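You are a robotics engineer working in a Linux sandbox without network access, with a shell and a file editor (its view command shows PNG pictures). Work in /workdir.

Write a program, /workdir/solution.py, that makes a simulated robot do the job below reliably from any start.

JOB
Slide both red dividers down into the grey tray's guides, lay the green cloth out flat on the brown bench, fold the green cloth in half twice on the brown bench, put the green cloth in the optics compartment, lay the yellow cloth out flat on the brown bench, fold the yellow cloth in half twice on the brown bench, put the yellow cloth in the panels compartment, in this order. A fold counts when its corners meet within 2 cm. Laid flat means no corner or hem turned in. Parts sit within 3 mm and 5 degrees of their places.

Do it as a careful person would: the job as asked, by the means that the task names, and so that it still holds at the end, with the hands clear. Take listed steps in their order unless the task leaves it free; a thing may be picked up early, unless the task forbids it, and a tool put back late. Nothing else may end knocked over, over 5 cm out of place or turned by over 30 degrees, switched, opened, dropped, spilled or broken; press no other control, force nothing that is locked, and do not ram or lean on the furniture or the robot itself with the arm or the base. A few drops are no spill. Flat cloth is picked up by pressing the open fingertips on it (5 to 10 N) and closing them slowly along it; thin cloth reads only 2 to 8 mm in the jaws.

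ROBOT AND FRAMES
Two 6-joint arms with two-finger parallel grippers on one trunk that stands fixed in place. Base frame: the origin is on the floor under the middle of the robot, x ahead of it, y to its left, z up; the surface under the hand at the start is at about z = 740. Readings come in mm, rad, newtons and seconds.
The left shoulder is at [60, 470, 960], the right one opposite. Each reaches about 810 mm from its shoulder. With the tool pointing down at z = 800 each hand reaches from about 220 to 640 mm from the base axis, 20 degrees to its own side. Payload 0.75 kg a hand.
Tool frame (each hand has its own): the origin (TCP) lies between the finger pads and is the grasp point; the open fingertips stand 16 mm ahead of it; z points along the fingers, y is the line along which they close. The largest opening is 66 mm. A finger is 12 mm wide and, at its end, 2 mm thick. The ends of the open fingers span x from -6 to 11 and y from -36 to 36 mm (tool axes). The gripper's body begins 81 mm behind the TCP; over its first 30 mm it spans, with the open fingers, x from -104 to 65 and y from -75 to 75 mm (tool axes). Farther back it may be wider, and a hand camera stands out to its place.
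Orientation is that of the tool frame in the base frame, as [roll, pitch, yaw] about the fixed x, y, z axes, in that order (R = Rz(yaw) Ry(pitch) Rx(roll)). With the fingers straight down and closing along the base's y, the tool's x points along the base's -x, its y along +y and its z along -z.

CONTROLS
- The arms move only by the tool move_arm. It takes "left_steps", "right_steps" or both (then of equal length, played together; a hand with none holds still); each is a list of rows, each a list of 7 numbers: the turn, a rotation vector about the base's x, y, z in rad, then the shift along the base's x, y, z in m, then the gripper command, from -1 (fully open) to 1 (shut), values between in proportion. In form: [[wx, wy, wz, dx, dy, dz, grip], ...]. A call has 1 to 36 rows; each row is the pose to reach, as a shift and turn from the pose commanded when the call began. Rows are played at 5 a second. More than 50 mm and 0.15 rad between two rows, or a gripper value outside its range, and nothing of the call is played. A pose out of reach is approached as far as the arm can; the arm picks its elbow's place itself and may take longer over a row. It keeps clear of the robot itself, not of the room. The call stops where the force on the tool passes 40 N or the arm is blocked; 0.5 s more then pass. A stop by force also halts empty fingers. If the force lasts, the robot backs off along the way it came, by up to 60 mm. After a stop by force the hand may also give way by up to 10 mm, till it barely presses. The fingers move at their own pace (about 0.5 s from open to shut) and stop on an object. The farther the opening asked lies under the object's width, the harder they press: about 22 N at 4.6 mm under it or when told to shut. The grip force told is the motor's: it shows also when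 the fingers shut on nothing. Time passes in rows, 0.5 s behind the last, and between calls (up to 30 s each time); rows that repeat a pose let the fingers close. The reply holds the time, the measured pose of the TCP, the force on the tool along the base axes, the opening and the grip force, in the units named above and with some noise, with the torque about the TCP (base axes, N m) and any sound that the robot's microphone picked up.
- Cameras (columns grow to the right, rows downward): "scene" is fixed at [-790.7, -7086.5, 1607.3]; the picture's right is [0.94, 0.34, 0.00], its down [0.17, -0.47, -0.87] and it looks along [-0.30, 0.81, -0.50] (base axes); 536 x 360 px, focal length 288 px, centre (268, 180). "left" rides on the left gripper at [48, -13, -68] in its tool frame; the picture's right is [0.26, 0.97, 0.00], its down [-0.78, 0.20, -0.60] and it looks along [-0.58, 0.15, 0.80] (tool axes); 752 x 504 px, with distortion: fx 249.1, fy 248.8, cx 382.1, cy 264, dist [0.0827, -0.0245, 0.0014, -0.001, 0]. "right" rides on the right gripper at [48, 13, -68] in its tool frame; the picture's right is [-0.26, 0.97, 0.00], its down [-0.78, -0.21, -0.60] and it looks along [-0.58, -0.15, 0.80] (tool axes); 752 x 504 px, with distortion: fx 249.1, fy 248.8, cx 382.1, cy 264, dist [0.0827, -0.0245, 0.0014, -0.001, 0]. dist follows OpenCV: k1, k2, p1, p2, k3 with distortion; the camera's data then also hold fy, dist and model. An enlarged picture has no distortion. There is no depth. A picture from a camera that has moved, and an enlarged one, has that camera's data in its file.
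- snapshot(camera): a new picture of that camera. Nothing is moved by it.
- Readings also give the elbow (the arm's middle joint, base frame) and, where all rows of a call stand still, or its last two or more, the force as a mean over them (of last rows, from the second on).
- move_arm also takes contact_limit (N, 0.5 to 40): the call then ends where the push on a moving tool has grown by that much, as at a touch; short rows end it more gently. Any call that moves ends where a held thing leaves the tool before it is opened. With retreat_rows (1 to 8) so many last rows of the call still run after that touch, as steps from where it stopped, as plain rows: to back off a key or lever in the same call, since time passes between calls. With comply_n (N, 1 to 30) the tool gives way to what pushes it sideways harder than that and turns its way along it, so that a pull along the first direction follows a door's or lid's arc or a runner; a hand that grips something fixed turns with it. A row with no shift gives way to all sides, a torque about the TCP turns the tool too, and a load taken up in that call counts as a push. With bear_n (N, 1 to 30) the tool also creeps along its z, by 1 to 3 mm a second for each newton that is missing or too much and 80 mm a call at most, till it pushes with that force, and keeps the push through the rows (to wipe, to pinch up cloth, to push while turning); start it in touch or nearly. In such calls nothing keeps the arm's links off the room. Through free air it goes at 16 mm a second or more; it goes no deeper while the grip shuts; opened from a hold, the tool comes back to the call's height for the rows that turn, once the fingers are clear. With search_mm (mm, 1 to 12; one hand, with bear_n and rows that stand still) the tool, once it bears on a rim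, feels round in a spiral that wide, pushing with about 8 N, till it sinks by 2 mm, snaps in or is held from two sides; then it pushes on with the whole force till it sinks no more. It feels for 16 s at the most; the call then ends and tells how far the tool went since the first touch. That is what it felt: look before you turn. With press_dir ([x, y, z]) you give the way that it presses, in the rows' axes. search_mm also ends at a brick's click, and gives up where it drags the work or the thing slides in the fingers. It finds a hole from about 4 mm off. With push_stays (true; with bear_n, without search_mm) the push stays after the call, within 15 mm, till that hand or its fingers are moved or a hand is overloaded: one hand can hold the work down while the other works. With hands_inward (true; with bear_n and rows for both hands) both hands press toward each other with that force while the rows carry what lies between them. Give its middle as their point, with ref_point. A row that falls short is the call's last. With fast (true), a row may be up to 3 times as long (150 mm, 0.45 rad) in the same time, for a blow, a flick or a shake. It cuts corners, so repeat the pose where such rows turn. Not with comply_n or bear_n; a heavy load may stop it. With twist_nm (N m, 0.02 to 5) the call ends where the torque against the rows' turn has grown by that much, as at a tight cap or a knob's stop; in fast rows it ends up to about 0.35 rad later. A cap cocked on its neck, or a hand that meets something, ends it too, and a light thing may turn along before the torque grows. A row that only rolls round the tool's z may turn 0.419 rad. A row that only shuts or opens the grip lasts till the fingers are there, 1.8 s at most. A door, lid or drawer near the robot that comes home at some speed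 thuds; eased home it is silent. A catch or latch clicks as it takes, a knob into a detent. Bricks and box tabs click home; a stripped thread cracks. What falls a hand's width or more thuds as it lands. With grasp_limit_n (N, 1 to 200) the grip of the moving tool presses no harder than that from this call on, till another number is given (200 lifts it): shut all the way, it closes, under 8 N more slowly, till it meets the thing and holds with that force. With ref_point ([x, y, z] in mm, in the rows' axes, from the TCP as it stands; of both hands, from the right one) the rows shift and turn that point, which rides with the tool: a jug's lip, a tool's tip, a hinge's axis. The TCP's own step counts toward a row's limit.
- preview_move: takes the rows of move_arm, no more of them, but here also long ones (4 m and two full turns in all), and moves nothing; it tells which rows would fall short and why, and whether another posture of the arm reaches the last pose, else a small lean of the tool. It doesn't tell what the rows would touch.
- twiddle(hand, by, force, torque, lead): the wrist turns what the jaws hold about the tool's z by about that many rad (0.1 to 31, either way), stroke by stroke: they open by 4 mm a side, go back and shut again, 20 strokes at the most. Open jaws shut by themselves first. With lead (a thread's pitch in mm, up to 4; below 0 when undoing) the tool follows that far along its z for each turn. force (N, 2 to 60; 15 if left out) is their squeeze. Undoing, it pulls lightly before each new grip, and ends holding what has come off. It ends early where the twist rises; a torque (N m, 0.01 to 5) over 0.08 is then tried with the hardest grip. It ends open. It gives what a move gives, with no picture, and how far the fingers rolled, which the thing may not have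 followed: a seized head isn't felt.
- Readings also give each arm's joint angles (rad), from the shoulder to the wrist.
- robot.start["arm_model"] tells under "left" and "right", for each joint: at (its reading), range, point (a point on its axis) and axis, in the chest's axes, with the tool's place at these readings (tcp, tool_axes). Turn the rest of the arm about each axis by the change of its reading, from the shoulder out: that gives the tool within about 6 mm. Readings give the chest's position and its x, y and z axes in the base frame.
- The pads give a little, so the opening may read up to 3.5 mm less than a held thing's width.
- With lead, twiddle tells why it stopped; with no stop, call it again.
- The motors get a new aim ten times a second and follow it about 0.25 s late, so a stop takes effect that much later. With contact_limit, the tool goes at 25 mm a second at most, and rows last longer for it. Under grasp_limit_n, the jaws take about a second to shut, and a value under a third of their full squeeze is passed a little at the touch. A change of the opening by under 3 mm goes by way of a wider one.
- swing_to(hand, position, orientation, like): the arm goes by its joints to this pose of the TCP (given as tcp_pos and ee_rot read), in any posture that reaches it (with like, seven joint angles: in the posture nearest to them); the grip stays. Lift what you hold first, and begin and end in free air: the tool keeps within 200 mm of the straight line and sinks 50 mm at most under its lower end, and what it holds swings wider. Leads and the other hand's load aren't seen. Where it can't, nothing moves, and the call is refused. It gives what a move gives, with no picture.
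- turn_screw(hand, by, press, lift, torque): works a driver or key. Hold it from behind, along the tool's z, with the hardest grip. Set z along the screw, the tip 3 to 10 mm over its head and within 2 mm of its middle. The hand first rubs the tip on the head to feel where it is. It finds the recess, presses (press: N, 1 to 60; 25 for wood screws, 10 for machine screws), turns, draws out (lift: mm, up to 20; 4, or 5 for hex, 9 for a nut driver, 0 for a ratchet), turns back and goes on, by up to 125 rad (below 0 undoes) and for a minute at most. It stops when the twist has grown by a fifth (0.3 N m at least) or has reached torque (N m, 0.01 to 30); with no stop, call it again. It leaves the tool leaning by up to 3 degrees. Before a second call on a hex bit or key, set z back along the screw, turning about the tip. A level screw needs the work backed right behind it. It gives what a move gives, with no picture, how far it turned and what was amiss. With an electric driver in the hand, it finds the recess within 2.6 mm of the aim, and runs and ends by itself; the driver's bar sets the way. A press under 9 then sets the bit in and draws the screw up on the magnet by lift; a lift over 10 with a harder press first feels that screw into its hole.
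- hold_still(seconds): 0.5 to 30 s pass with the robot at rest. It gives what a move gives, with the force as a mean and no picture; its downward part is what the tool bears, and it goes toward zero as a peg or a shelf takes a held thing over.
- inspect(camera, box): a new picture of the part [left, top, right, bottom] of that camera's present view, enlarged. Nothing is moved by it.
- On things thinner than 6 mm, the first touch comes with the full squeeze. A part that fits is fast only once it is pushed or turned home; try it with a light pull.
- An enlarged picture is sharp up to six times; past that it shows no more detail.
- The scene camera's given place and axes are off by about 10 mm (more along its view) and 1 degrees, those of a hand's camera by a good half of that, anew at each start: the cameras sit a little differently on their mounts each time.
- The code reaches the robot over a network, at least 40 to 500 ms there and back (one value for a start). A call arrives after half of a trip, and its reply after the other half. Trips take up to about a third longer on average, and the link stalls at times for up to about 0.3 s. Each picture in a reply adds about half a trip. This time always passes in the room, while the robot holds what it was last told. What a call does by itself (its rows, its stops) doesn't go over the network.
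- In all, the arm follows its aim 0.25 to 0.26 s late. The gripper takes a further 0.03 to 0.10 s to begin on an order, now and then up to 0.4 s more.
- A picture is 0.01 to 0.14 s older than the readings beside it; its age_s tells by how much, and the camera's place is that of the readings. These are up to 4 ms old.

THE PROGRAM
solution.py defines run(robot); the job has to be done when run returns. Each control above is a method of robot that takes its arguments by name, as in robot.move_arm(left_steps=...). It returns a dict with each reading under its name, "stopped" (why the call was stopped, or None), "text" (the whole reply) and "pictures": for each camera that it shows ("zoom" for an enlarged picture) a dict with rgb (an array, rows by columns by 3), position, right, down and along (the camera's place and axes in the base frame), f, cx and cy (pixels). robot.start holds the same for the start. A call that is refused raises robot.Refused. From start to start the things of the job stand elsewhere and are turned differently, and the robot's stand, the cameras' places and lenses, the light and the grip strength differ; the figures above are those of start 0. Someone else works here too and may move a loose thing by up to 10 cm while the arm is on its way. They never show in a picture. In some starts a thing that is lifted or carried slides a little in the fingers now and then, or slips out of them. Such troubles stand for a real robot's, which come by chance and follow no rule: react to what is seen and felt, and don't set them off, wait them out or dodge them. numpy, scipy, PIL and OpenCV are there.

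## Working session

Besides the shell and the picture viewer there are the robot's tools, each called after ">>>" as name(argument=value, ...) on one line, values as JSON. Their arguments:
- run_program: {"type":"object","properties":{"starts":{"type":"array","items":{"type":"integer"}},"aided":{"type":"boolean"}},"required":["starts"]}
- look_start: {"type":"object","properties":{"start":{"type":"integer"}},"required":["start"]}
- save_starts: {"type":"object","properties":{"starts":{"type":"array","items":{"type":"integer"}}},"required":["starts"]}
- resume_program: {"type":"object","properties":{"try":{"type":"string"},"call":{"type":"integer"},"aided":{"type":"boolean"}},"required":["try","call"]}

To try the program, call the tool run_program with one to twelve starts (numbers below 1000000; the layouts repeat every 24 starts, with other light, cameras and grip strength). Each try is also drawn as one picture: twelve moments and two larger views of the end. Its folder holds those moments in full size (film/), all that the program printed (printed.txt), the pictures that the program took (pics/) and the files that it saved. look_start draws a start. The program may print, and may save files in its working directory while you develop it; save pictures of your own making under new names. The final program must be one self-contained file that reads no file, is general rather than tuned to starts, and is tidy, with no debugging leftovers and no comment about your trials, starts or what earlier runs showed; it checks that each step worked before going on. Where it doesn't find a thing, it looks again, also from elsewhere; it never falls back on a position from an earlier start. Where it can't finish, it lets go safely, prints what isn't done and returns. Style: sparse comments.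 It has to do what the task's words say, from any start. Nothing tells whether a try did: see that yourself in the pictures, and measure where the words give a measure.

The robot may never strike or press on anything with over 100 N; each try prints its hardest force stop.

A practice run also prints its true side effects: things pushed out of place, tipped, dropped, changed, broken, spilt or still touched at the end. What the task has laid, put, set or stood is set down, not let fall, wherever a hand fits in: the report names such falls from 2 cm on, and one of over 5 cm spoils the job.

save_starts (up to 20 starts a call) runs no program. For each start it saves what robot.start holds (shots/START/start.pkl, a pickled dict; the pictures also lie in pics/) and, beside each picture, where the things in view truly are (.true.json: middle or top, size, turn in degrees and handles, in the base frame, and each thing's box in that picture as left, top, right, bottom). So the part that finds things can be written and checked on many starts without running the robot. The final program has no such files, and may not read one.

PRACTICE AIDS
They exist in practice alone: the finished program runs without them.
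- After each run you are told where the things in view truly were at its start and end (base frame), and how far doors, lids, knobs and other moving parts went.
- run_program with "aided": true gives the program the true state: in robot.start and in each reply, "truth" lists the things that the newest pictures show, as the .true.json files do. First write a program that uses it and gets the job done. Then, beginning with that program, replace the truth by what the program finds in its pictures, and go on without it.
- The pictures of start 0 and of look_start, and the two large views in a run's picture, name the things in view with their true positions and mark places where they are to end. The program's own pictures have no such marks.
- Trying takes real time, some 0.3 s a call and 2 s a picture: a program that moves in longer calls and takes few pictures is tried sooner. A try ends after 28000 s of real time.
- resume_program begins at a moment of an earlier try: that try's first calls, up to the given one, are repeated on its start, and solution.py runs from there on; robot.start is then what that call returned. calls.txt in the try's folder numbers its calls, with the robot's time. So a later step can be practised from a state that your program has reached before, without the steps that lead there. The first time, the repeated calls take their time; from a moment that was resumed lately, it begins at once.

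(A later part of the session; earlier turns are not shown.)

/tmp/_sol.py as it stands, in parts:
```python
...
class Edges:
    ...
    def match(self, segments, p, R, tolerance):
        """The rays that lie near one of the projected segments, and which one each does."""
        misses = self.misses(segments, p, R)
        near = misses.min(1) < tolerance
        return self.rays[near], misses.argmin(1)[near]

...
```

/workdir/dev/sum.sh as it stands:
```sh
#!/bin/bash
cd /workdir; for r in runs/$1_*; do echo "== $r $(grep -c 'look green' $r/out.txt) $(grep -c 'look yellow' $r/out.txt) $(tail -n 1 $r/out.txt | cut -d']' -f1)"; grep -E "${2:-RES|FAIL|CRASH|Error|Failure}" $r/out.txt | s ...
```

```bash
cd /workdir; dev/sum.sh 064 "RES|FAIL|CRASH|folded\?|labels" 170
```

```text
== runs/064_start0 20 2 [760s c441 r1364
[100s c65] labels [0.95 0.17] [0.15 0.88]
[760s c441] FAIL the green cloth doesn't stay folded < run
== runs/064_start1 20 2 [955s c491 r1831
[129s c71] labels [0.94 0.19] [0.16 0.87]
[409s c213] RES flat max 363 pairs [252. 252.] open 0.96 top 17.0
[437s c232] FAIL the hands would meet < first_fold turn_over smooth_here smooth move
[445s c238] folded? 1 [-3.  0. 11.  4.] [2. 8. 7. 2.] 2.54
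[445s c238] RES F1 max 261 pairs [18. 28.] open 0.52 top 20.0
[493s c266] RES undone 2 max 160 pairs [17. 19.] open 0.31 top 30.0
[609s c313] FAIL the right hand doesn't hold the cloth < spread lay check_hold
[841s c429] RES flat max 375 pairs [254. 257.] open 0.97 top 11.0
[869s c448] FAIL the hands would meet < first_fold turn_over smooth_here smooth move
[877s c454] RES undone 1 max 256 pairs [33. 58.] open 0.42 top 30.0
[899s c464] FAIL the left hand doesn't hold the cloth < spread lay check_hold
[955s c491] FAIL the green cloth doesn't stay folded < run
== runs/064_start12 20 2 [962s c502 r2094
[130s c80] labels [0.95 0.18] [0.16 0.88]
[357s c195] RES flat max 374 pairs [259. 262.] open 1.0 top 14.0
[392s c221] folded? 1 [-16.   4. -32.  10.] [4. 7. 1. 3.] 4.4
[392s c221] RES undone 1 max 262 pairs [41. 60.] open 0.42 top 17.0
[932s c482] RES flat max 374 pairs [253. 260.] open 0.98 top 11.0
[956s c499] FAIL the hands would meet < first_fold turn_over smooth_here smooth move
[962s c502] FAIL the green cloth doesn't stay folded < run
== runs/064_start2 16 2 [752s c350 r1723
[132s c79] labels [0.95 0.17] [0.15 0.88]
[511s c255] FAIL the cloth is out of the right hand's reach < spread draw_out held_pose
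[540s c268] FAIL the cloth is out of the right hand's reach < spread draw_out held_pose
[572s c283] FAIL the cloth is out of the right hand's reach < spread draw_out held_pose
[604s c297] FAIL the cloth is out of the right hand's reach < spread draw_out held_pose
[634s c311] FAIL the cloth is out of the right hand's reach < spread draw_out held_pose
[665s c323] FAIL the cloth is out of the right hand's reach < spread draw_out held_pose
[706s c335] FAIL the cloth is out of the right hand's reach < spread draw_out held_pose
[743s c347] FAIL the cloth is out of the right hand's reach < spread draw_out held_pose
[752s c350] FAIL the cloth is out of the right hand's reach < run spread draw_out held_pose
== runs/064_start3 8 24 [1196s c675 r2363
[100s c64] labels [0.94 0.19] [0.16 0.86]
[289s c166] RES flat max 376 pairs [256. 261.] open 0.99 top 13.0
[315s c185] FAIL the hands would meet < first_fold turn_over smooth_here smooth move
[323s c191] folded? 1 [ 3. -2. -2.  6.] [3. 3. 1. 5.] 4.68
[323s c191] RES F1 max 261 pairs [ 7. 17.] open 0.51 top 16.0
[366s c218] folded? 2 [ 3.  4.  4. -3.] [7. 2. 4. 1.] 1.9
[366s c218] RES F2 max 86 pairs [ 7. 12.] open 0.27 top 23.0
[406s c239] RES stow max 13 pairs [7. 8.] open 0.26 top 24.0 [-3,3]
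[406s c239] folded? 2 [9. 2. 3. 5.] [1. 5. 1. 2.] 3.76
[577s c321] RES flat max 370 pairs [254. 259.] open 0.99 top 12.0
[603s c340] FAIL the hands would meet < first_fold turn_over smooth_here smooth move
[611s c346] folded? 1 [ 5. -2. -4.  4.] [3. 6. 3. 4.] 1.61
[611s c346] RES F1 max 259 pairs [ 1. 10.] open 0.51 top 18.0
[650s c370] folded? 2 [ 0.  0.  0. -0.] [2. 4. 5. 2.] 2.08
[650s c370] RES F2 max 17 pairs [4. 6.] open 0.27 top 20.0
[702s c398] RES stow max 113 pairs [17. 51.] open 0.3 top 61.0 [3,45]
[871s c485] RES flat max 373 pairs [252. 257.] open 0.98 top 9.0
[897s c504] FAIL the hands would meet < first_fold turn_over smooth_here smooth move
[904s c510] folded? 1 [-5. -4. -0.  1.] [6. 5. 5. 3.] 3.57
[904s c510] RES F1 max 251 pairs [11. 19.] open 0.49 top 17.0
[938s c531] RES undone 2 max 115 pairs [16. 29.] open 0.32 top 32.0
[1083s c606] RES flat max 369 pairs [259. 259.] open 0.98 top 8.0
[1108s c624] FAIL the hands would meet < first_fold turn_over smooth_here smooth move
[1116s c630] folded? 1 [-3. -2.  0.  5.] [3. 4. 1. 5.] 2.64
[1116s c630] RES F1 max 261 pairs [11. 17.] open 0.5 top 15.0
[1155s c654] folded? 2 [ 0. -2. 11. -4.] [ 1. 11.  2.  8.] 1.78
[1155s c654] RES F2 max 20 pairs [ 8. 11.] open 0.26 top 32.0
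[1196s c675] RES stow max 92 pairs [13. 35.] open 0.26 top 42.0 [7,19]
[1196s c675] folded? 2 [-20.  36.  -1.  25.] [11.  7. 32.  6.] 10.79
[1196s c675] FAIL the yellow cloth doesn't stay folded < run
== runs/064_start9 20 2 [1090s c491 r2101
[165s c83] labels [0.96 0.17] [0.14 0.86]
[529s c233] RES flat max 366 pairs [251. 259.] open 0.98 top 9.0
[576s c259] folded? 1 [-1. -5. -0.  9.] [5. 0. 3. 5.] 3.08
[576s c259] RES F1 max 251 pairs [ 9. 16.] open 0.51 top 12.0
[619s c281] RES undone 2 max 135 pairs [10. 11.] open 0.31 top 34.0
[863s c387] RES flat max 377 pairs [257. 259.] open 0.98 top 10.0
[910s c413] folded? 1 [ 1. -4.  5.  9.] [5. 1. 2. 4.] 5.29
[910s c413] RES F1 max 259 pairs [17. 37.] open 0.51 top 17.0
[952s c434] RES undone 2 max 197 pairs [21. 25.] open 0.33 top 31.0
[1090s c491] FAIL the green cloth doesn't stay folded < run
```

```bash
cd /workdir; cat dev/sheets.py; python dev/sheets.py 7 220 064_start0:1:; dev/sum.sh 064 "look|pair|no way|laid|FAIL|hang|smoothed" 175 | sed -n '1,75p'
```

```text
import sys,glob,cv2,numpy as np,re
# sheets.py cols size run[:from:to] ...
cols,size=int(sys.argv[1]),int(sys.argv[2]); tiles=[]
for a in sys.argv[3:]:
    r,*k=a.split(':'); fs=sorted(glob.glob(f'/workdir/runs/{r}/d_*sheet.jpg'))[slice(*[int(x) if x else None for x in k]) if k else slice(None)]
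    log=open(f'/workdir/runs/{r}/out.txt').read().splitlines()
    for f in fs:
        n=int(re.search(r'd_(\d+)',f).group(1)); im=cv2.resize(cv2.imread(f),(size,size),interpolation=cv2.INTER_AREA)
        i=next((i for i,l in enumerate(log) if f' c{n} ' in l and 'look' in l),None); tag=''
        if i is not None:
            m=re.search(r'area (\S+)',log[i]); tag=m.group(1)[1:4] if m else ''
            for l in log[i+1:]:
                if '] look' in l: break
                if '] pair' in l: tag+=' '+'/'.join(x for x in re.findall(r'\], ([\d]+)[.\d]*,',l))
                if '] hang' in l: tag+=' D'
                if 'FAIL' in l: tag+=' X'
        for c,w in (((0,0,0),3),((255,255,255),1)): cv2.putText(im,f'{n} {tag}',(2,12),0,0.42,c,w,cv2.LINE_AA)
        tiles.append(im)
    while len(tiles)%cols: tiles.append(np.zeros((size,size,3),np.uint8))
cv2.imwrite('/tmp/a.png',np.vstack([np.hstack(tiles[i:i+cols]) for i in range(0,len(tiles),cols)]))
== runs/064_start0 20 2 [760s c441 r1364
[105s c69] look yellow area 0.197 sure 1.00 sides [ 99. 182.  91. 157.] gaps [45.   6.  18.8 26.4] [[680,369],[583,386],[595,205],[686,212]]
[140s c83] look yellow area 0.215 sure 1.00 sides [139. 125. 146. 114.] gaps [18.5 13.7 40.3 18. ] [[784,454],[661,517],[601,408],[735,351]]
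[143s c86] look green area 0.281 sure 1.00 sides [128. 161. 117. 165.] gaps [14.6 23.3  8.  20. ] [[517,448],[400,498],[367,340],[472,290]]
[165s c94] hang 251.15 [273,198,18,168]
[178s c100] look green area 0.321 sure 1.00 sides [ 46. 266. 134. 267.] gaps [17.4  3.4 39.6 12.7] [[446,214],[400,210],[366,-53],[500,-48]]
[178s c100] pair 0.3 [([432.0,-30.0],44,1.0),([414.0,218.0],38,0.4)]
[209s c116] laid 1.0 l[586,202,14]w1.5 r[585,-102,17]w3.0 [[579,-81,9],[462,6,1],[582,210,26],[548,-11,2]] 0.34 44.0
[215s c121] look green area 0.432 sure 1.00 sides [107. 218. 224. 222.] gaps [16.4  2.6  7.5 20.6] [[648,63],[601,159],[457,-6],[623,-158]]
[215s c121] no way 0.53 [([502.0,-2.0],44,0.92),([609.0,-125.0],38,0.78)]
[215s c121] no way 0.53 [([609.0,-125.0],38,0.78),([502.0,-2.0],44,0.92)]
[215s c121] pair 0.33 [([594.0,160.0],38,0.32),([502.0,-2.0],44,0.92)]
[248s c135] laid 1.0 l[585,115,12]w1.9 r[585,-105,15]w2.6 [[378,-126,1],[562,-112,3],[569,127,24],[398,133,1]] 0.79 37.0
[254s c140] look green area 0.858 sure 1.00 sides [223. 262. 231. 252.] gaps [2.7 5.1 4.9 4.5] [[618,117],[395,132],[378,-129],[609,-135]]
[254s c140] pair 1.69 [([406.0,117.0],32.0,1.0),([389.0,-108.0],32.0,1.0)]
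[277s c155] laid -1.0 l[317,116,7]w1.5 r[316,-116,6]w1.9 [[316,-123,15],[564,-128,1],[567,129,1],[307,114,1]] 0.96 21.0
[283s c160] look green area 1.004 sure 1.00 sides [265. 264. 258. 260.] gaps [3.8 5.2 9.3 2.1] [[567,131],[302,124],[306,-140],[564,-129]]
[294s c166] smoothed l[328,330,242]w65.9 r[321,-124,44]w38.1 [[305,-130,3],[564,-128,1],[567,130,1],[304,122,1]] 0.99 7.0
[299s c169] look green area 1.001 sure 1.00 sides [265. 263. 257. 261.] gaps [3.  5.2 9.4 2.9] [[567,132],[302,123],[307,-140],[564,-129]]
[299s c169] pair 1.93 [([314.0,107.0],32.0,1.0),([315.0,-118.0],32.0,1.0)]
[322s c184] laid -1.0 l[319,120,9]w1.9 r[314,-121,7]w0.0 [[484,-8,3],[608,135,1],[534,189,12],[318,123,6]] 0.46 29.0
[328s c189] look green area 0.466 sure 1.00 sides [114. 257. 237. 223.] gaps [24.5 10.4 42.9  2.3] [[620,163],[511,196],[266,121],[469,-1]]
[328s c189] pair 0.41 [([569.0,146.0],44,1.0),([326.0,124.0],38,0.51)]
[381s c212] laid 1.0 l[584,196,13]w1.9 r[584,-103,14]w2.2 [[481,28,1],[565,219,1],[411,15,1],[587,-111,21]] 0.5 32.0
[388s c217] look green area 0.585 sure 1.00 sides [273. 278. 229. 126.] gaps [41.7 25.1  1.9 27.8] [[656,-49],[594,217],[408,10],[576,-146]]
[388s c217] pair 2.03 [([575.0,184.0],32.0,1.0),([423.0,17.0],32.0,1.0)]
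[425s c241] laid -1.0 l[314,116,10]w1.9 r[318,-114,9]w2.2 [[546,137,5],[313,113,6],[316,-132,19],[525,-86,8]] 0.88 19.0
[432s c246] look green area 0.946 sure 1.00 sides [253. 254. 255. 263.] gaps [ 1.4  9.6  0.7 33.5] [[548,137],[294,131],[299,-123],[554,-126]]
[443s c252] smoothed l[329,329,241]w65.9 r[533,-104,39]w64.8 [[546,137,5],[292,118,1],[296,-128,11],[524,-81,4]] 0.93 12.0
[456s c258] smoothed l[310,120,42]w39.2 r[333,-332,244]w64.8 [[546,137,5],[288,123,1],[296,-128,11],[524,-81,4]] 0.92 11.0
[461s c261] look green area 0.946 sure 1.00 sides [253. 254. 253. 262.] gaps [ 1.1  5.2  0.5 30.3] [[548,136],[295,131],[299,-124],[552,-126]]
[461s c261] pair 3.26 [([300.0,112.0],32.0,1.0),([307.0,-114.0],32.0,1.0)]
[483s c276] laid -1.0 l[317,117,8]w1.9 r[316,-117,7]w2.2 [[544,136,4],[316,121,5],[316,-132,17],[526,-95,1]] 0.87 22.0
[490s c281] look green area 0.946 sure 1.00 sides [248. 255. 256. 262.] gaps [ 2.2 11.3  1.  25.1] [[546,136],[298,132],[296,-123],[551,-126]]
[490s c281] pair 1.28 [([305.0,107.0],32.0,1.0),([304.0,-113.0],32.0,1.0)]
[510s c294] laid -1.0 l[318,114,9]w1.9 r[317,-114,8]w2.2 [[549,138,4],[317,117,13],[317,-131,0],[537,-94,1]] 0.91 29.0
[516s c299] look green area 0.988 sure 1.00 sides [261. 262. 258. 262.] gaps [ 1.9 12.2  1.  24.9] [[552,137],[290,135],[301,-126],[559,-125]]
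[528s c305] smoothed l[329,329,241]w65.9 r[537,-106,40]w65.1 [[549,138,4],[294,122,1],[295,-128,4],[528,-105,1]] 0.96 13.0
[541s c311] smoothed l[309,121,45]w44.8 r[330,-333,242]w65.1 [[549,138,4],[286,132,1],[294,-128,4],[528,-105,1]] 0.96 12.0
[546s c314] look green area 0.991 sure 1.00 sides [265. 264. 253. 260.] gaps [ 3.2  5.6  0.5 19. ] [[554,137],[289,137],[300,-126],[553,-123]]
[546s c314] no way 2.32 [([538.0,130.0],32.0,1.0),([302.0,127.0],32.0,1.0)]
[546s c314] no way 2.2 [([297.0,118.0],32.0,1.0),([309.0,-113.0],32.0,1.0)]
[546s c314] pair 0.88 [([544.0,-83.0],32.0,1.0),([542.0,124.0],32.0,1.0)]
[572s c330] laid 1.0 l[538,104,13]w1.9 r[539,-102,15]w1.5 [[536,109,17],[305,120,1],[291,-141,3],[530,-125,4]] 0.92 22.0
[579s c335] look green area 0.986 sure 1.00 sides [255. 262. 263. 260.] gaps [ 1.3  4.6  1.6 18.7] [[563,119],[308,124],[296,-137],[559,-141]]
[590s c341] smoothed l[327,330,242]w65.9 r[537,-124,37]w58.8 [[563,115,10],[305,120,1],[294,-138,4],[537,-117,1]] 0.95 13.0
[595s c344] look green area 0.984 sure 1.00 sides [256. 263. 262. 257.] gaps [ 1.   4.4  1.9 17.6] [[563,119],[308,124],[296,-138],[558,-138]]
[595s c344] no way 1.26 [([306.0,-129.0],32.0,1.0),([526.0,-127.0],32.0,1.0)]
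[595s c344] no way 1.13 [([306.0,-129.0],32.0,1.0),([549.0,-109.0],32.0,1.0)]
[595s c344] pair 1.04 [([315.0,107.0],32.0,1.0),([306.0,-121.0],32.0,1.0)]
[616s c357] laid -1.0 l[319,117,7]w1.9 r[317,-118,8]w1.9 [[542,155,8],[318,117,5],[317,-130,18],[548,-88,1]] 0.93 20.0
[622s c362] look green area 0.975 sure 1.00 sides [249. 258. 263. 266.] gaps [ 4.9 11.8  7.3 18. ] [[545,160],[298,129],[309,-129],[571,-105]]
[634s c368] smoothed l[330,331,241]w65.9 r[550,-87,38]w57.7 [[542,155,8],[299,115,1],[311,-127,13],[545,-83,1]] 0.95 13.0
[647s c374] smoothed l[315,115,42]w44.0 r[330,-333,244]w57.7 [[541,155,8],[288,118,1],[311,-127,13],[545,-83,1]] 0.95 13.0
[652s c377] look green area 0.969 sure 1.00 sides [252. 258. 260. 262.] gaps [ 5.2  6.5  6.6 17.9] [[546,160],[296,128],[310,-130],[569,-101]]
[652s c377] pair 2.36 [([302.0,106.0],32.0,1.0),([317.0,-111.0],32.0,1.0)]
[672s c390] laid -1.0 l[318,114,10]w1.9 r[317,-116,9]w1.9 [[545,149,7],[317,117,7],[317,-133,12],[548,-93,1]] 0.94 22.0
[678s c395] look green area 0.983 sure 1.00 sides [255. 261. 260. 265.] gaps [ 5.2 11.6  3.8 19. ] [[548,154],[295,130],[312,-130],[571,-110]]
[690s c401] smoothed l[329,329,241]w65.9 r[550,-94,39]w59.6 [[543,151,7],[297,118,1],[312,-129,13],[544,-87,1]] 0.95 13.0
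[703s c407] smoothed l[312,118,43]w43.3 r[331,-332,243]w59.6 [[543,151,7],[289,125,1],[312,-129,13],[544,-87,1]] 0.95 13.0
[708s c410] look green area 0.977 sure 1.00 sides [258. 261. 257. 260.] gaps [ 6.5  3.6  5.1 18.2] [[550,155],[293,129],[312,-131],[568,-105]]
[708s c410] pair 2.35 [([301.0,112.0],32.0,1.0),([317.0,-114.0],32.0,1.0)]
[729s c424] laid -1.0 l[316,119,8]w1.9 r[318,-118,9]w1.9 [[541,154,7],[316,123,5],[319,-128,20],[548,-87,1]] 0.92 20.0
[736s c429] look green area 0.973 sure 1.00 sides [251. 261. 261. 263.] gaps [ 6.4 11.4  5.1 18.7] [[547,158],[298,132],[313,-128],[572,-105]]
[747s c435] smoothed l[329,330,241]w65.9 r[554,-87,42]w58.8 [[541,154,7],[298,119,1],[311,-126,14],[545,-84,1]] 0.95 14.0
[760s c441] smoothed l[314,120,44]w42.9 r[333,-333,247]w58.8 [[540,154,7],[288,124,1],[311,-126,14],[545,-84,1]] 0.95 14.0
[760s c441] FAIL the green cloth doesn't stay folded < run
== runs/064_start1 20 2 [955s c491 r1831
[134s c75] look yellow area 0.201 sure 0.99 sides [ 96. 172. 123. 147.] gaps [52.4  2.4 14.7  9.1] [[620,273],[531,309],[470,148],[592,129]]
[172s c89] look yellow area 0.170 sure 1.00 sides [118. 109. 126.  75.] gaps [ 1.8  0.9 12.3  8.1] [[740,357],[638,417],[597,317],[719,284]]
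[175s c92] look green area 0.248 sure 1.00 sides [119. 148. 132. 135.] gaps [12.3 23.6 13.9 24.7] [[410,236],[292,244],[296,96],[429,103]]
[202s c100] hang 245.76 [236,120,-21,190]
[216s c106] look green area 0.256 sure 1.00 sides [ 81. 173. 112. 239.] gaps [ 1.   9.8  5.3 26.8] [[452,210],[373,226],[304,67],[378,-18]]
[216s c106] pair 0.52 [([364.0,42.0],44,1.0),([441.0,206.0],38,0.5)]
[257s c126] laid 1.0 l[541,169,20]w1.6 r[539,-168,17]w1.8 [[537,-204,19],[465,-25,2],[552,178,24],[418,-10,9]] 0.31 39.0
```

View /tmp/a.png

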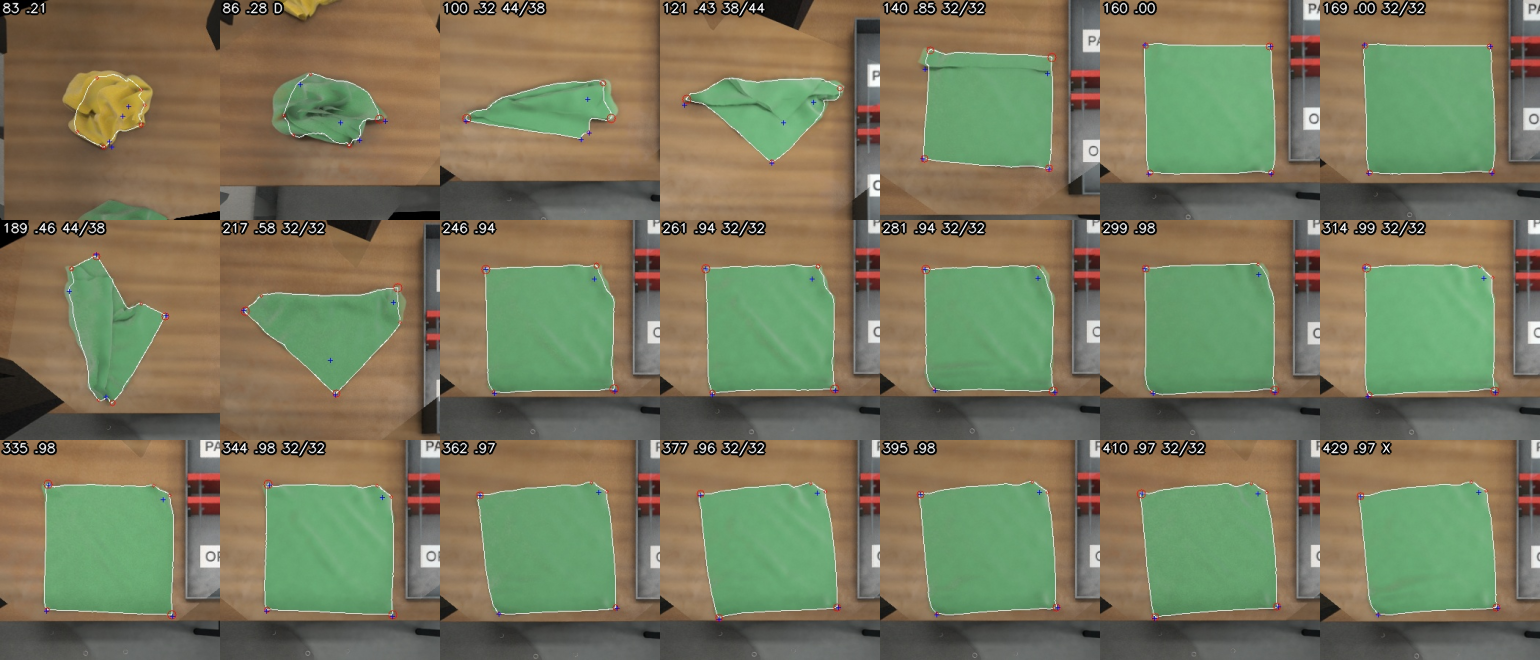

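```bash
cd /workdir; python dev/sheets.py 7 220 064_start12:2: 064_start1:2:; ls runs/064_start0/pics | tail -5; ls runs/064_start0/pics | wc -l
```

```text
478_zoom.png
484_left.json
484_left.png
491_left.json
491_left.png
264
```

View /tmp/a.png

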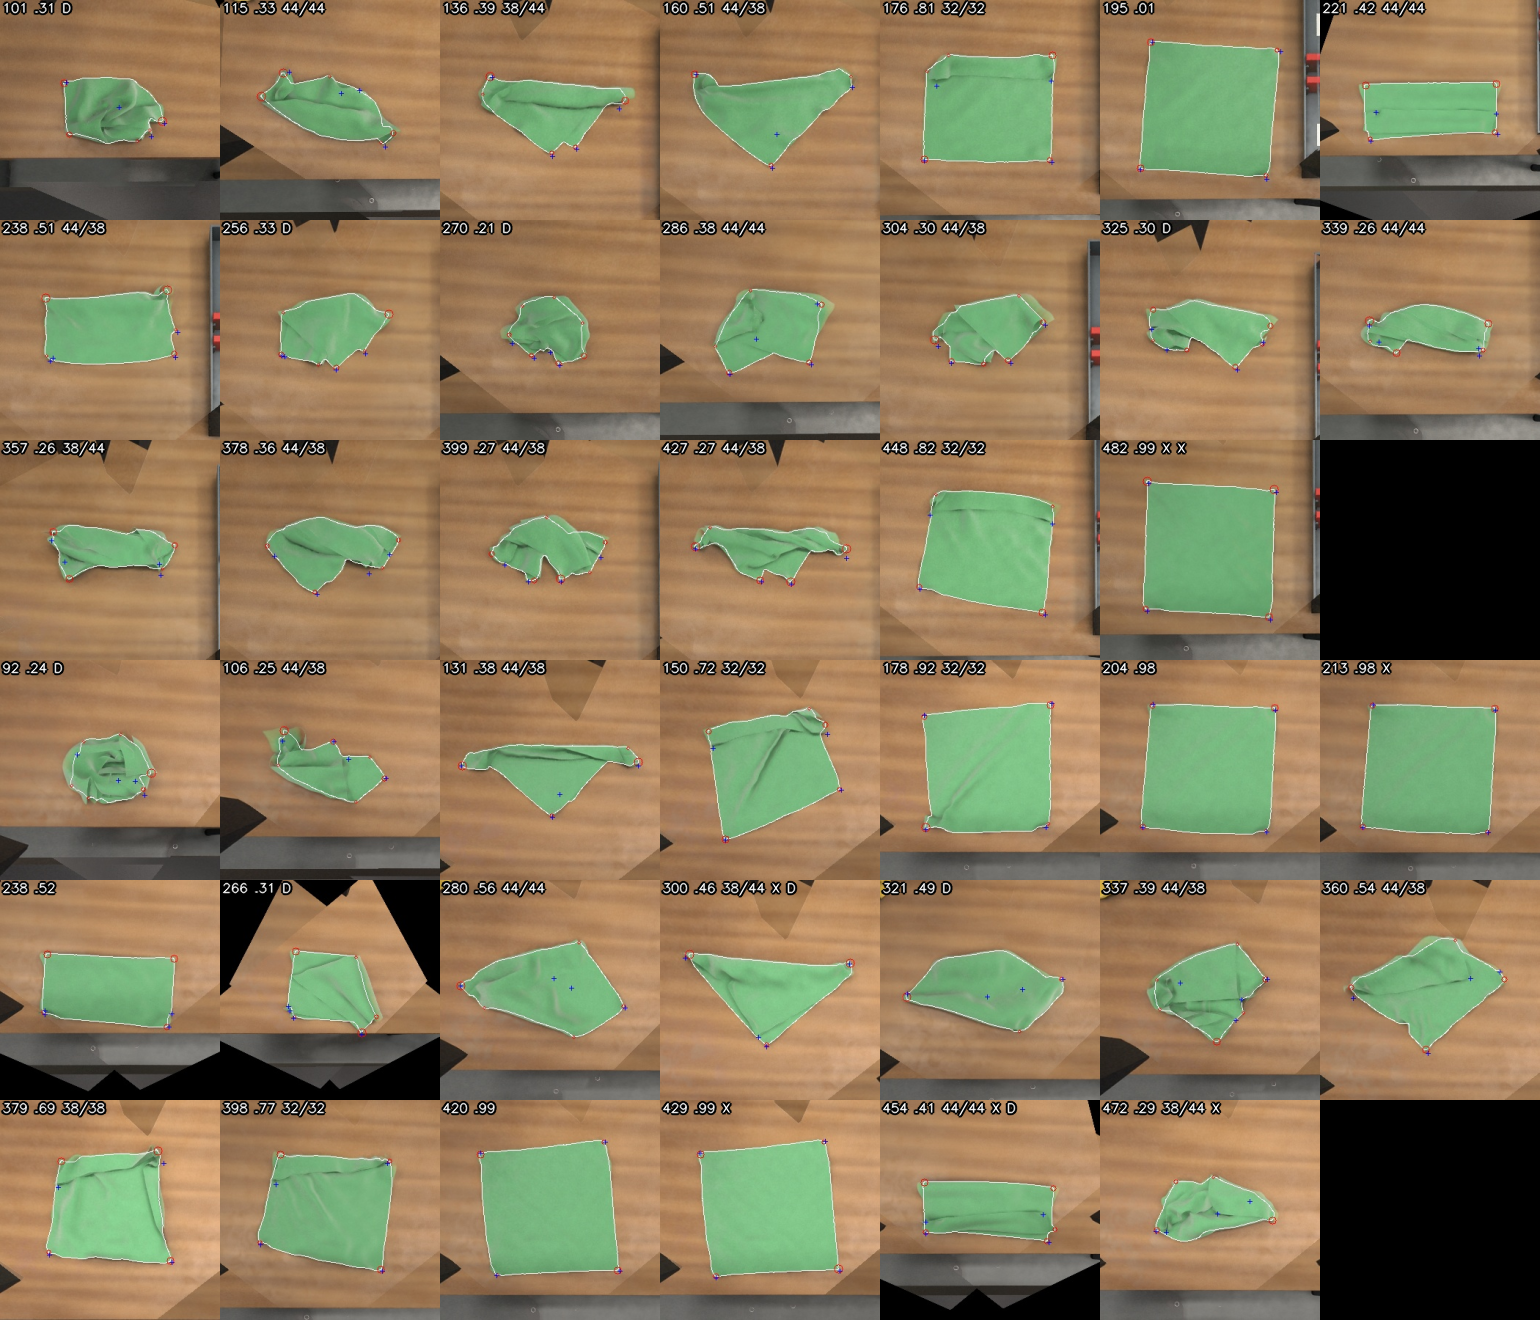

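```bash
cd /workdir; cat > dev/seg.sh <<'E'
#!/bin/bash
# seg.sh RUN from to [width]
awk -v a=$2 -v b=$3 '{ if (match($0,/ c[0-9]+ /)) n=substr($0,RSTART+2,RLENGTH-3)+0; if (n>=a && n<=b) print }' /workdir/runs/$1/out.txt | sed -e 's/np.float64(\([^)]*\))/\1/g' -e 's/^\[[0-9]*s \(c[0-9]*\) r[0-9]*\]/\1/' -e 's/, /,/g' | cut -c1-${4:-190}
E
chmod +x dev/seg.sh; dev/seg.sh 064_start12 195 221; echo; dev/seg.sh 064_start1 429 454; echo;  dev/seg.sh 064_start1 213 266; echo; dev/seg.sh 064_start9 233 281; echo; dev/seg.sh 064_start9 387 434
```

```text
c195 look green area 1.017 sure 1.00 sides [260. 264. 262. 265.] gaps [1.6 2.  6.8 4.6] [[561,99],[302,121],[283,-143],[544,-166]]
c195    truth [[540,-168,1],[280,-140,14],[299,118,1],[560,95,1]] 1.0 14.0
c195 RES flat max 374 pairs [259. 262.] open 1.0 top 14.0
c197 motion [0.05 1.74] -0.18 0.43 65
c198 motion [-0.74  1.75] -0.57 0.97 76
c203 closed [([3.2,0.4,4.2],1.8),([-2.0,-1.4,2.9],1.8)]
c204 took [('l',1.8,-78,0.6),('r',1.8,89,0.3)]
c205 took l[530,83,15]w1.8 r[519,-149,18]w1.8 [[515,-157,17],[288,-137,12],[307,121,1],[527,78,11]] 0.9 30.0
c207 motion [-5.83  4.1 ] 3.37 0.75 40
c208 motion [7.92 9.19] -3.32 0.59 79
c211 turned l[310,112,9]w1.8 r[307,-121,10]w1.8 [[304,-128,10],[281,-134,0],[274,124,1],[310,110,6]] 0.41 21.0
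c214 released l[279,115,71]w19.9 r[280,-120,72]w20.3 [[323,-129,3],[281,-132,1],[267,125,1],[316,119,3]] 0.43 17.0
c221 look green area 0.425 sure 1.00 sides [115. 266.  99. 272.] gaps [4.1 6.9 0.5 2.9] [[385,141],[271,136],[288,-129],[387,-131]]
c221    truth [[323,-129,3],[282,-133,1],[268,127,1],[327,116,3]] 0.42 17.0
c221 folded? 1 [-16.   4. -32.  10.] [4. 7. 1. 3.] 4.4
c221 RES undone 1 max 262 pairs [41. 60.] open 0.42 top 17.0
c221 pair 0.52 [([359.0,-102.0],44,0.41),([356.0,111.0],44,0.4)]

c429 look green area 0.994 sure 1.00 sides [250. 261. 265. 264.] gaps [3.  6.2 0.8 6.6] [[526,154],[277,128],[290,-133],[555,-109]]
c429    truth [[287,-135,1],[552,-105,1],[529,151,1],[274,119,1]] 0.97 11.0
c429 RES flat max 375 pairs [254. 257.] open 0.97 top 11.0
c431 motion [ 0.53 -1.37] -0.74 0.63 74
c432 motion [-2.01 -1.05] -0.75 0.65 68
c437 closed [([1.7,0.1,2.8],1.6),([4.4,-2.0,4.8],1.8)]
c438 took [('l',1.6,-86,0.15),('r',1.8,81,0.6)]
c439 took l[503,138,18]w1.6 r[521,-92,14]w1.8 [[302,-143,1],[520,-97,9],[502,142,16],[278,113,1]] 0.86 30.0
c441 motion [  5.44 -10.7 ] -0.71 0.52 77
c442 motion [-5.24 -7.82] -3.0 2.12 43
c445 turned l[300,104,12]w1.6 r[302,-127,10]w1.6 [[263,-145,1],[304,-135,9],[300,108,10],[280,109,1]] 0.42 22.0
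c448 released l[270,104,74]w20.0 r[273,-129,71]w19.6 [[262,-143,1],[318,-130,3],[304,109,23],[280,109,1]] 0.42 30.0
c448 FAIL the hands would meet < first_fold turn_over smooth_here smooth move
c454 look green area 0.417 sure 1.00 sides [100. 260. 114. 266.] gaps [3.8 0.6 7.2 6.1] [[388,114],[288,112],[265,-147],[378,-153]]
c454    truth [[262,-143,1],[318,-130,3],[304,109,23],[280,109,1]] 0.42 30.0
c454 RES undone 1 max 256 pairs [33. 58.] open 0.42 top 30.0
c454 pair 0.79 [([348.0,-122.0],44,0.36),([357.0,85.0],44,0.45)]

c213 look green area 0.982 sure 1.00 sides [255. 263. 260. 257.] gaps [3.3 6.4 8.2 3. ] [[541,128],[287,150],[273,-113],[533,-129]]
c213    truth [[530,-126,17],[279,-111,9],[290,146,7],[541,125,1]] 0.96 17.0
c213 RES flat max 363 pairs [252. 252.] open 0.96 top 17.0
c215 motion [ 1.6  -0.22] 0.21 0.47 59
c216 motion [ 0.05 -0.77] -0.15 0.55 71
c221 closed [([0.8,1.0,4.6],1.8),([4.4,-1.4,3.8],2.1)]
c222 took [('l',1.8,-91,0.45),('r',1.8,86,0.3)]
c223 took l[513,113,20]w1.8 r[501,-112,14]w1.8 [[501,-131,20],[281,-112,8],[290,148,7],[512,124,17]] 0.89 32.0
c225 motion [-1.51  1.12] 1.65 0.48 71
c226 motion [-0.85  1.69] -3.25 0.73 99
c229 turned l[299,136,11]w1.8 r[293,-99,11]w1.8 [[290,-119,17],[279,-113,1],[287,146,6],[300,147,12]] 0.45 25.0
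c232 released l[269,138,73]w20.0 r[263,-97,72]w19.8 [[252,-107,1],[279,-113,2],[285,147,4],[277,147,20]] 0.52 20.0
c232 FAIL the hands would meet < first_fold turn_over smooth_here smooth move
c238 look green area 0.523 sure 1.00 sides [128. 262. 142. 266.] gaps [2.2 8.3 7.  2.2] [[400,146],[273,153],[247,-108],[389,-120]]
c238    truth [[252,-107,1],[279,-113,2],[285,147,4],[277,147,20]] 0.52 20.0
c238 folded? 1 [-3.  0. 11.  4.] [2. 8. 7. 2.] 2.54
c238 RES F1 max 261 pairs [18. 28.] open 0.52 top 20.0
c240 motion [-0.41 -0.09] 0.08 0.41 62
c243 STOP stopped in row 14 (right hand): the held thing left the tool; the commanded pose is now the measured one
c244 closed [([1.6,-3.3,1.7],0.0)]
c245 took [('r',0.0,-3,0.12)]
c247 motion [-0.82  6.97] 0.66 1.0 69
c251 closed [([2.1,-9.9,2.6],4.6)]
c252 took [('r',1.6,-3,0.1)]
c253 took r[317,-65,19]w1.6 [[287,-93,10],[287,-83,1],[284,148,2],[273,147,17]] 0.49 24.0
c255 drawn [  -7.61 -109.74] r[309,-176,44]w1.6 [[251,-190,18],[251,-170,1],[290,83,5],[267,69,13]] 0.5 45.0
c256 motion [  3.2  -71.74] -3.82 1.13 261
c258 motion [  3.34 -71.46] -4.13 0.82 203
c260 turned r[339,73,14]w1.6 [[283,93,18],[237,-60,1],[293,93,4],[270,84,8]] 0.31 30.0
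c263 released l[257,156,243]w66.0 r[341,102,79]w20.5 [[285,91,19],[237,-56,2],[293,94,4],[270,84,10]] 0.31 30.0
c266 look green area 0.311 sure 1.00 sides [135. 186. 149. 122.] gaps [ 2.4 13.5 13.6  0.8] [[407,81],[273,97],[254,-88],[395,-41]]
c266    truth [[285,91,19],[237,-56,2],[293,94,4],[270,84,10]] 0.31 30.0
c266 RES undone 2 max 160 pairs [17. 19.] open 0.31 top 30.0

c233 look green area 1.007 sure 1.00 sides [258. 265. 262. 262.] gaps [3.6 5.7 5.3 3.4] [[540,146],[283,124],[304,-141],[564,-115]]
c233    truth [[541,145,1],[559,-115,4],[300,-130,6],[279,120,0]] 0.98 9.0
c233 RES flat max 366 pairs [251. 259.] open 0.98 top 9.0
c235 motion [0.98 1.03] 0.25 0.69 73
c236 motion [-0.65  3.13] 0.21 0.62 72
c241 closed [([4.3,2.6,4.0],1.6),([5.1,-2.1,5.5],1.6)]
c242 took [('l',1.6,-88,0.3),('r',1.6,76,0.45)]
c243 took l[516,131,21]w1.6 r[527,-93,13]w1.6 [[516,140,17],[526,-100,9],[302,-131,4],[286,123,1]] 0.88 31.0
c245 motion [ 8.53 -0.9 ] -3.21 0.9 91
c246 motion [-12.88  -2.56] -5.1 0.78 100
c249 turned l[309,109,10]w1.6 r[307,-129,10]w1.6 [[310,119,7],[309,-134,11],[277,-134,5],[296,119,1]] 0.51 22.0
c252 released l[281,108,71]w20.0 r[276,-132,71]w20.0 [[303,118,5],[300,-128,13],[278,-134,4],[294,119,1]] 0.52 14.0
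c259 look green area 0.508 sure 1.00 sides [130. 257. 131. 271.] gaps [5.1 0.4 3.4 5. ] [[432,114],[302,115],[286,-142],[415,-157]]
c259    truth [[306,117,4],[293,-132,12],[280,-132,3],[298,118,1]] 0.51 12.0
c259 folded? 1 [-1. -5. -0.  9.] [5. 0. 3. 5.] 3.08
c259 RES F1 max 251 pairs [ 9. 16.] open 0.51 top 12.0
c261 motion [0.62 1.06] -0.17 0.34 62
c265 STOP stopped in row 10 (right hand): the force on the tool passed its limit at 40 N (the readings are from after th
c265 closed [([0.7,-21.8,2.7],6.0)]
c266 took [('r',1.6,-3,0.12)]
c267 took r[353,-121,21]w1.6 [[306,118,5],[292,-117,24],[281,-131,3],[298,118,1]] 0.5 25.0
c269 drawn [ -5.67 -89.82] r[347,-210,42]w1.6 [[301,44,6],[290,-212,21],[257,-187,-20],[300,57,1]] 0.51 47.0
c270 motion [  0.93 -68.58] -7.68 0.6 239
c272 motion [  1.58 -68.69] -8.03 0.47 211
c275 turned r[368,42,15]w1.6 [[305,52,10],[314,66,6],[268,-66,-4],[301,60,1]] 0.3 35.0
c278 released l[291,132,233]w65.6 r[374,69,72]w20.4 [[305,53,9],[309,66,1],[267,-62,-6],[301,60,1]] 0.31 34.0
c281 look green area 0.298 sure 0.84 sides [165. 179. 153. 116.] gaps [ 2.  41.9  9.7  0.5] [[429,35],[271,80],[258,-99],[410,-79]]
c281    truth [[305,53,9],[309,66,1],[267,-62,-6],[301,60,1]] 0.31 34.0
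c281 RES undone 2 max 135 pairs [10. 11.] open 0.31 top 34.0

c387 look green area 1.004 sure 0.99 sides [260. 264. 260. 262.] gaps [5.2 2.9 1.3 7.7] [[541,161],[283,135],[300,-128],[559,-100]]
c387    truth [[295,-125,1],[279,134,0],[539,163,1],[554,-94,1]] 0.98 10.0
c387 RES flat max 377 pairs [257. 259.] open 0.98 top 10.0
c389 motion [0.55 0.22] 0.04 0.73 83
c390 motion [0.84 2.05] 0.13 0.73 72
c395 closed [([2.0,2.4,3.4],1.6),([4.8,-5.9,5.1],1.6)]
c396 took [('l',1.6,-84,0.15),('r',1.6,66,0.45)]
c397 took l[512,140,17]w1.6 r[528,-73,13]w1.6 [[295,-125,1],[279,134,0],[511,151,0],[526,-80,9]] 0.91 25.0
c399 motion [ 4.01 -1.43] -2.9 0.55 90
c400 motion [-12.13   0.97] -8.5 0.83 57
c403 turned l[304,121,11]w1.6 r[306,-115,11]w1.6 [[256,-120,-22],[287,132,1],[308,136,2],[310,-119,11]] 0.51 22.0
c406 released l[277,118,74]w20.0 r[274,-115,70]w20.4 [[254,-120,-20],[287,132,1],[304,134,5],[275,-114,11]] 0.51 17.0
c413 look green area 0.524 sure 0.79 sides [132. 258. 136. 271.] gaps [5.1 1.5 2.2 4. ] [[429,115],[298,130],[251,-124],[384,-152]]
c413    truth [[253,-119,-19],[291,132,1],[308,133,4],[274,-113,11]] 0.51 17.0
c413 folded? 1 [ 1. -4.  5.  9.] [5. 1. 2. 4.] 5.29
c413 RES F1 max 259 pairs [17. 37.] open 0.51 top 17.0
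c415 motion [0.36 1.08] 0.31 0.41 61
c418 closed [([1.1,-7.1,2.6],4.4)]
c419 took [('r',1.6,-10,0.12)]
c420 took r[324,-100,20]w1.6 [[258,-118,-9],[291,132,1],[308,133,4],[281,-93,19]] 0.49 30.0
c422 drawn [-15.66 -88.63] r[305,-190,44]w1.6 [[270,-142,-76],[297,92,1],[292,68,6],[259,-172,33]] 0.47 44.0
c423 motion [  0.68 -55.09] -10.65 1.96 237
c425 motion [  2.69 -55.93] -14.87 0.94 211
c428 turned r[364,64,16]w1.6 [[243,-69,-11],[303,112,1],[298,91,6],[322,88,2]] 0.31 32.0
c431 released l[280,144,231]w65.6 r[373,91,71]w20.0 [[240,-50,-11],[313,133,1],[308,113,6],[330,102,5]] 0.33 31.0
c434 look green area 0.325 sure 0.76 sides [127. 206. 148. 167.] gaps [ 1.2  1.6 14.9 34.4] [[432,78],[316,130],[226,-55],[372,-78]]
c434    truth [[240,-50,-11],[313,133,1],[308,113,6],[330,102,5]] 0.33 31.0
c434 RES undone 2 max 197 pairs [21. 25.] open 0.33 top 31.0
```

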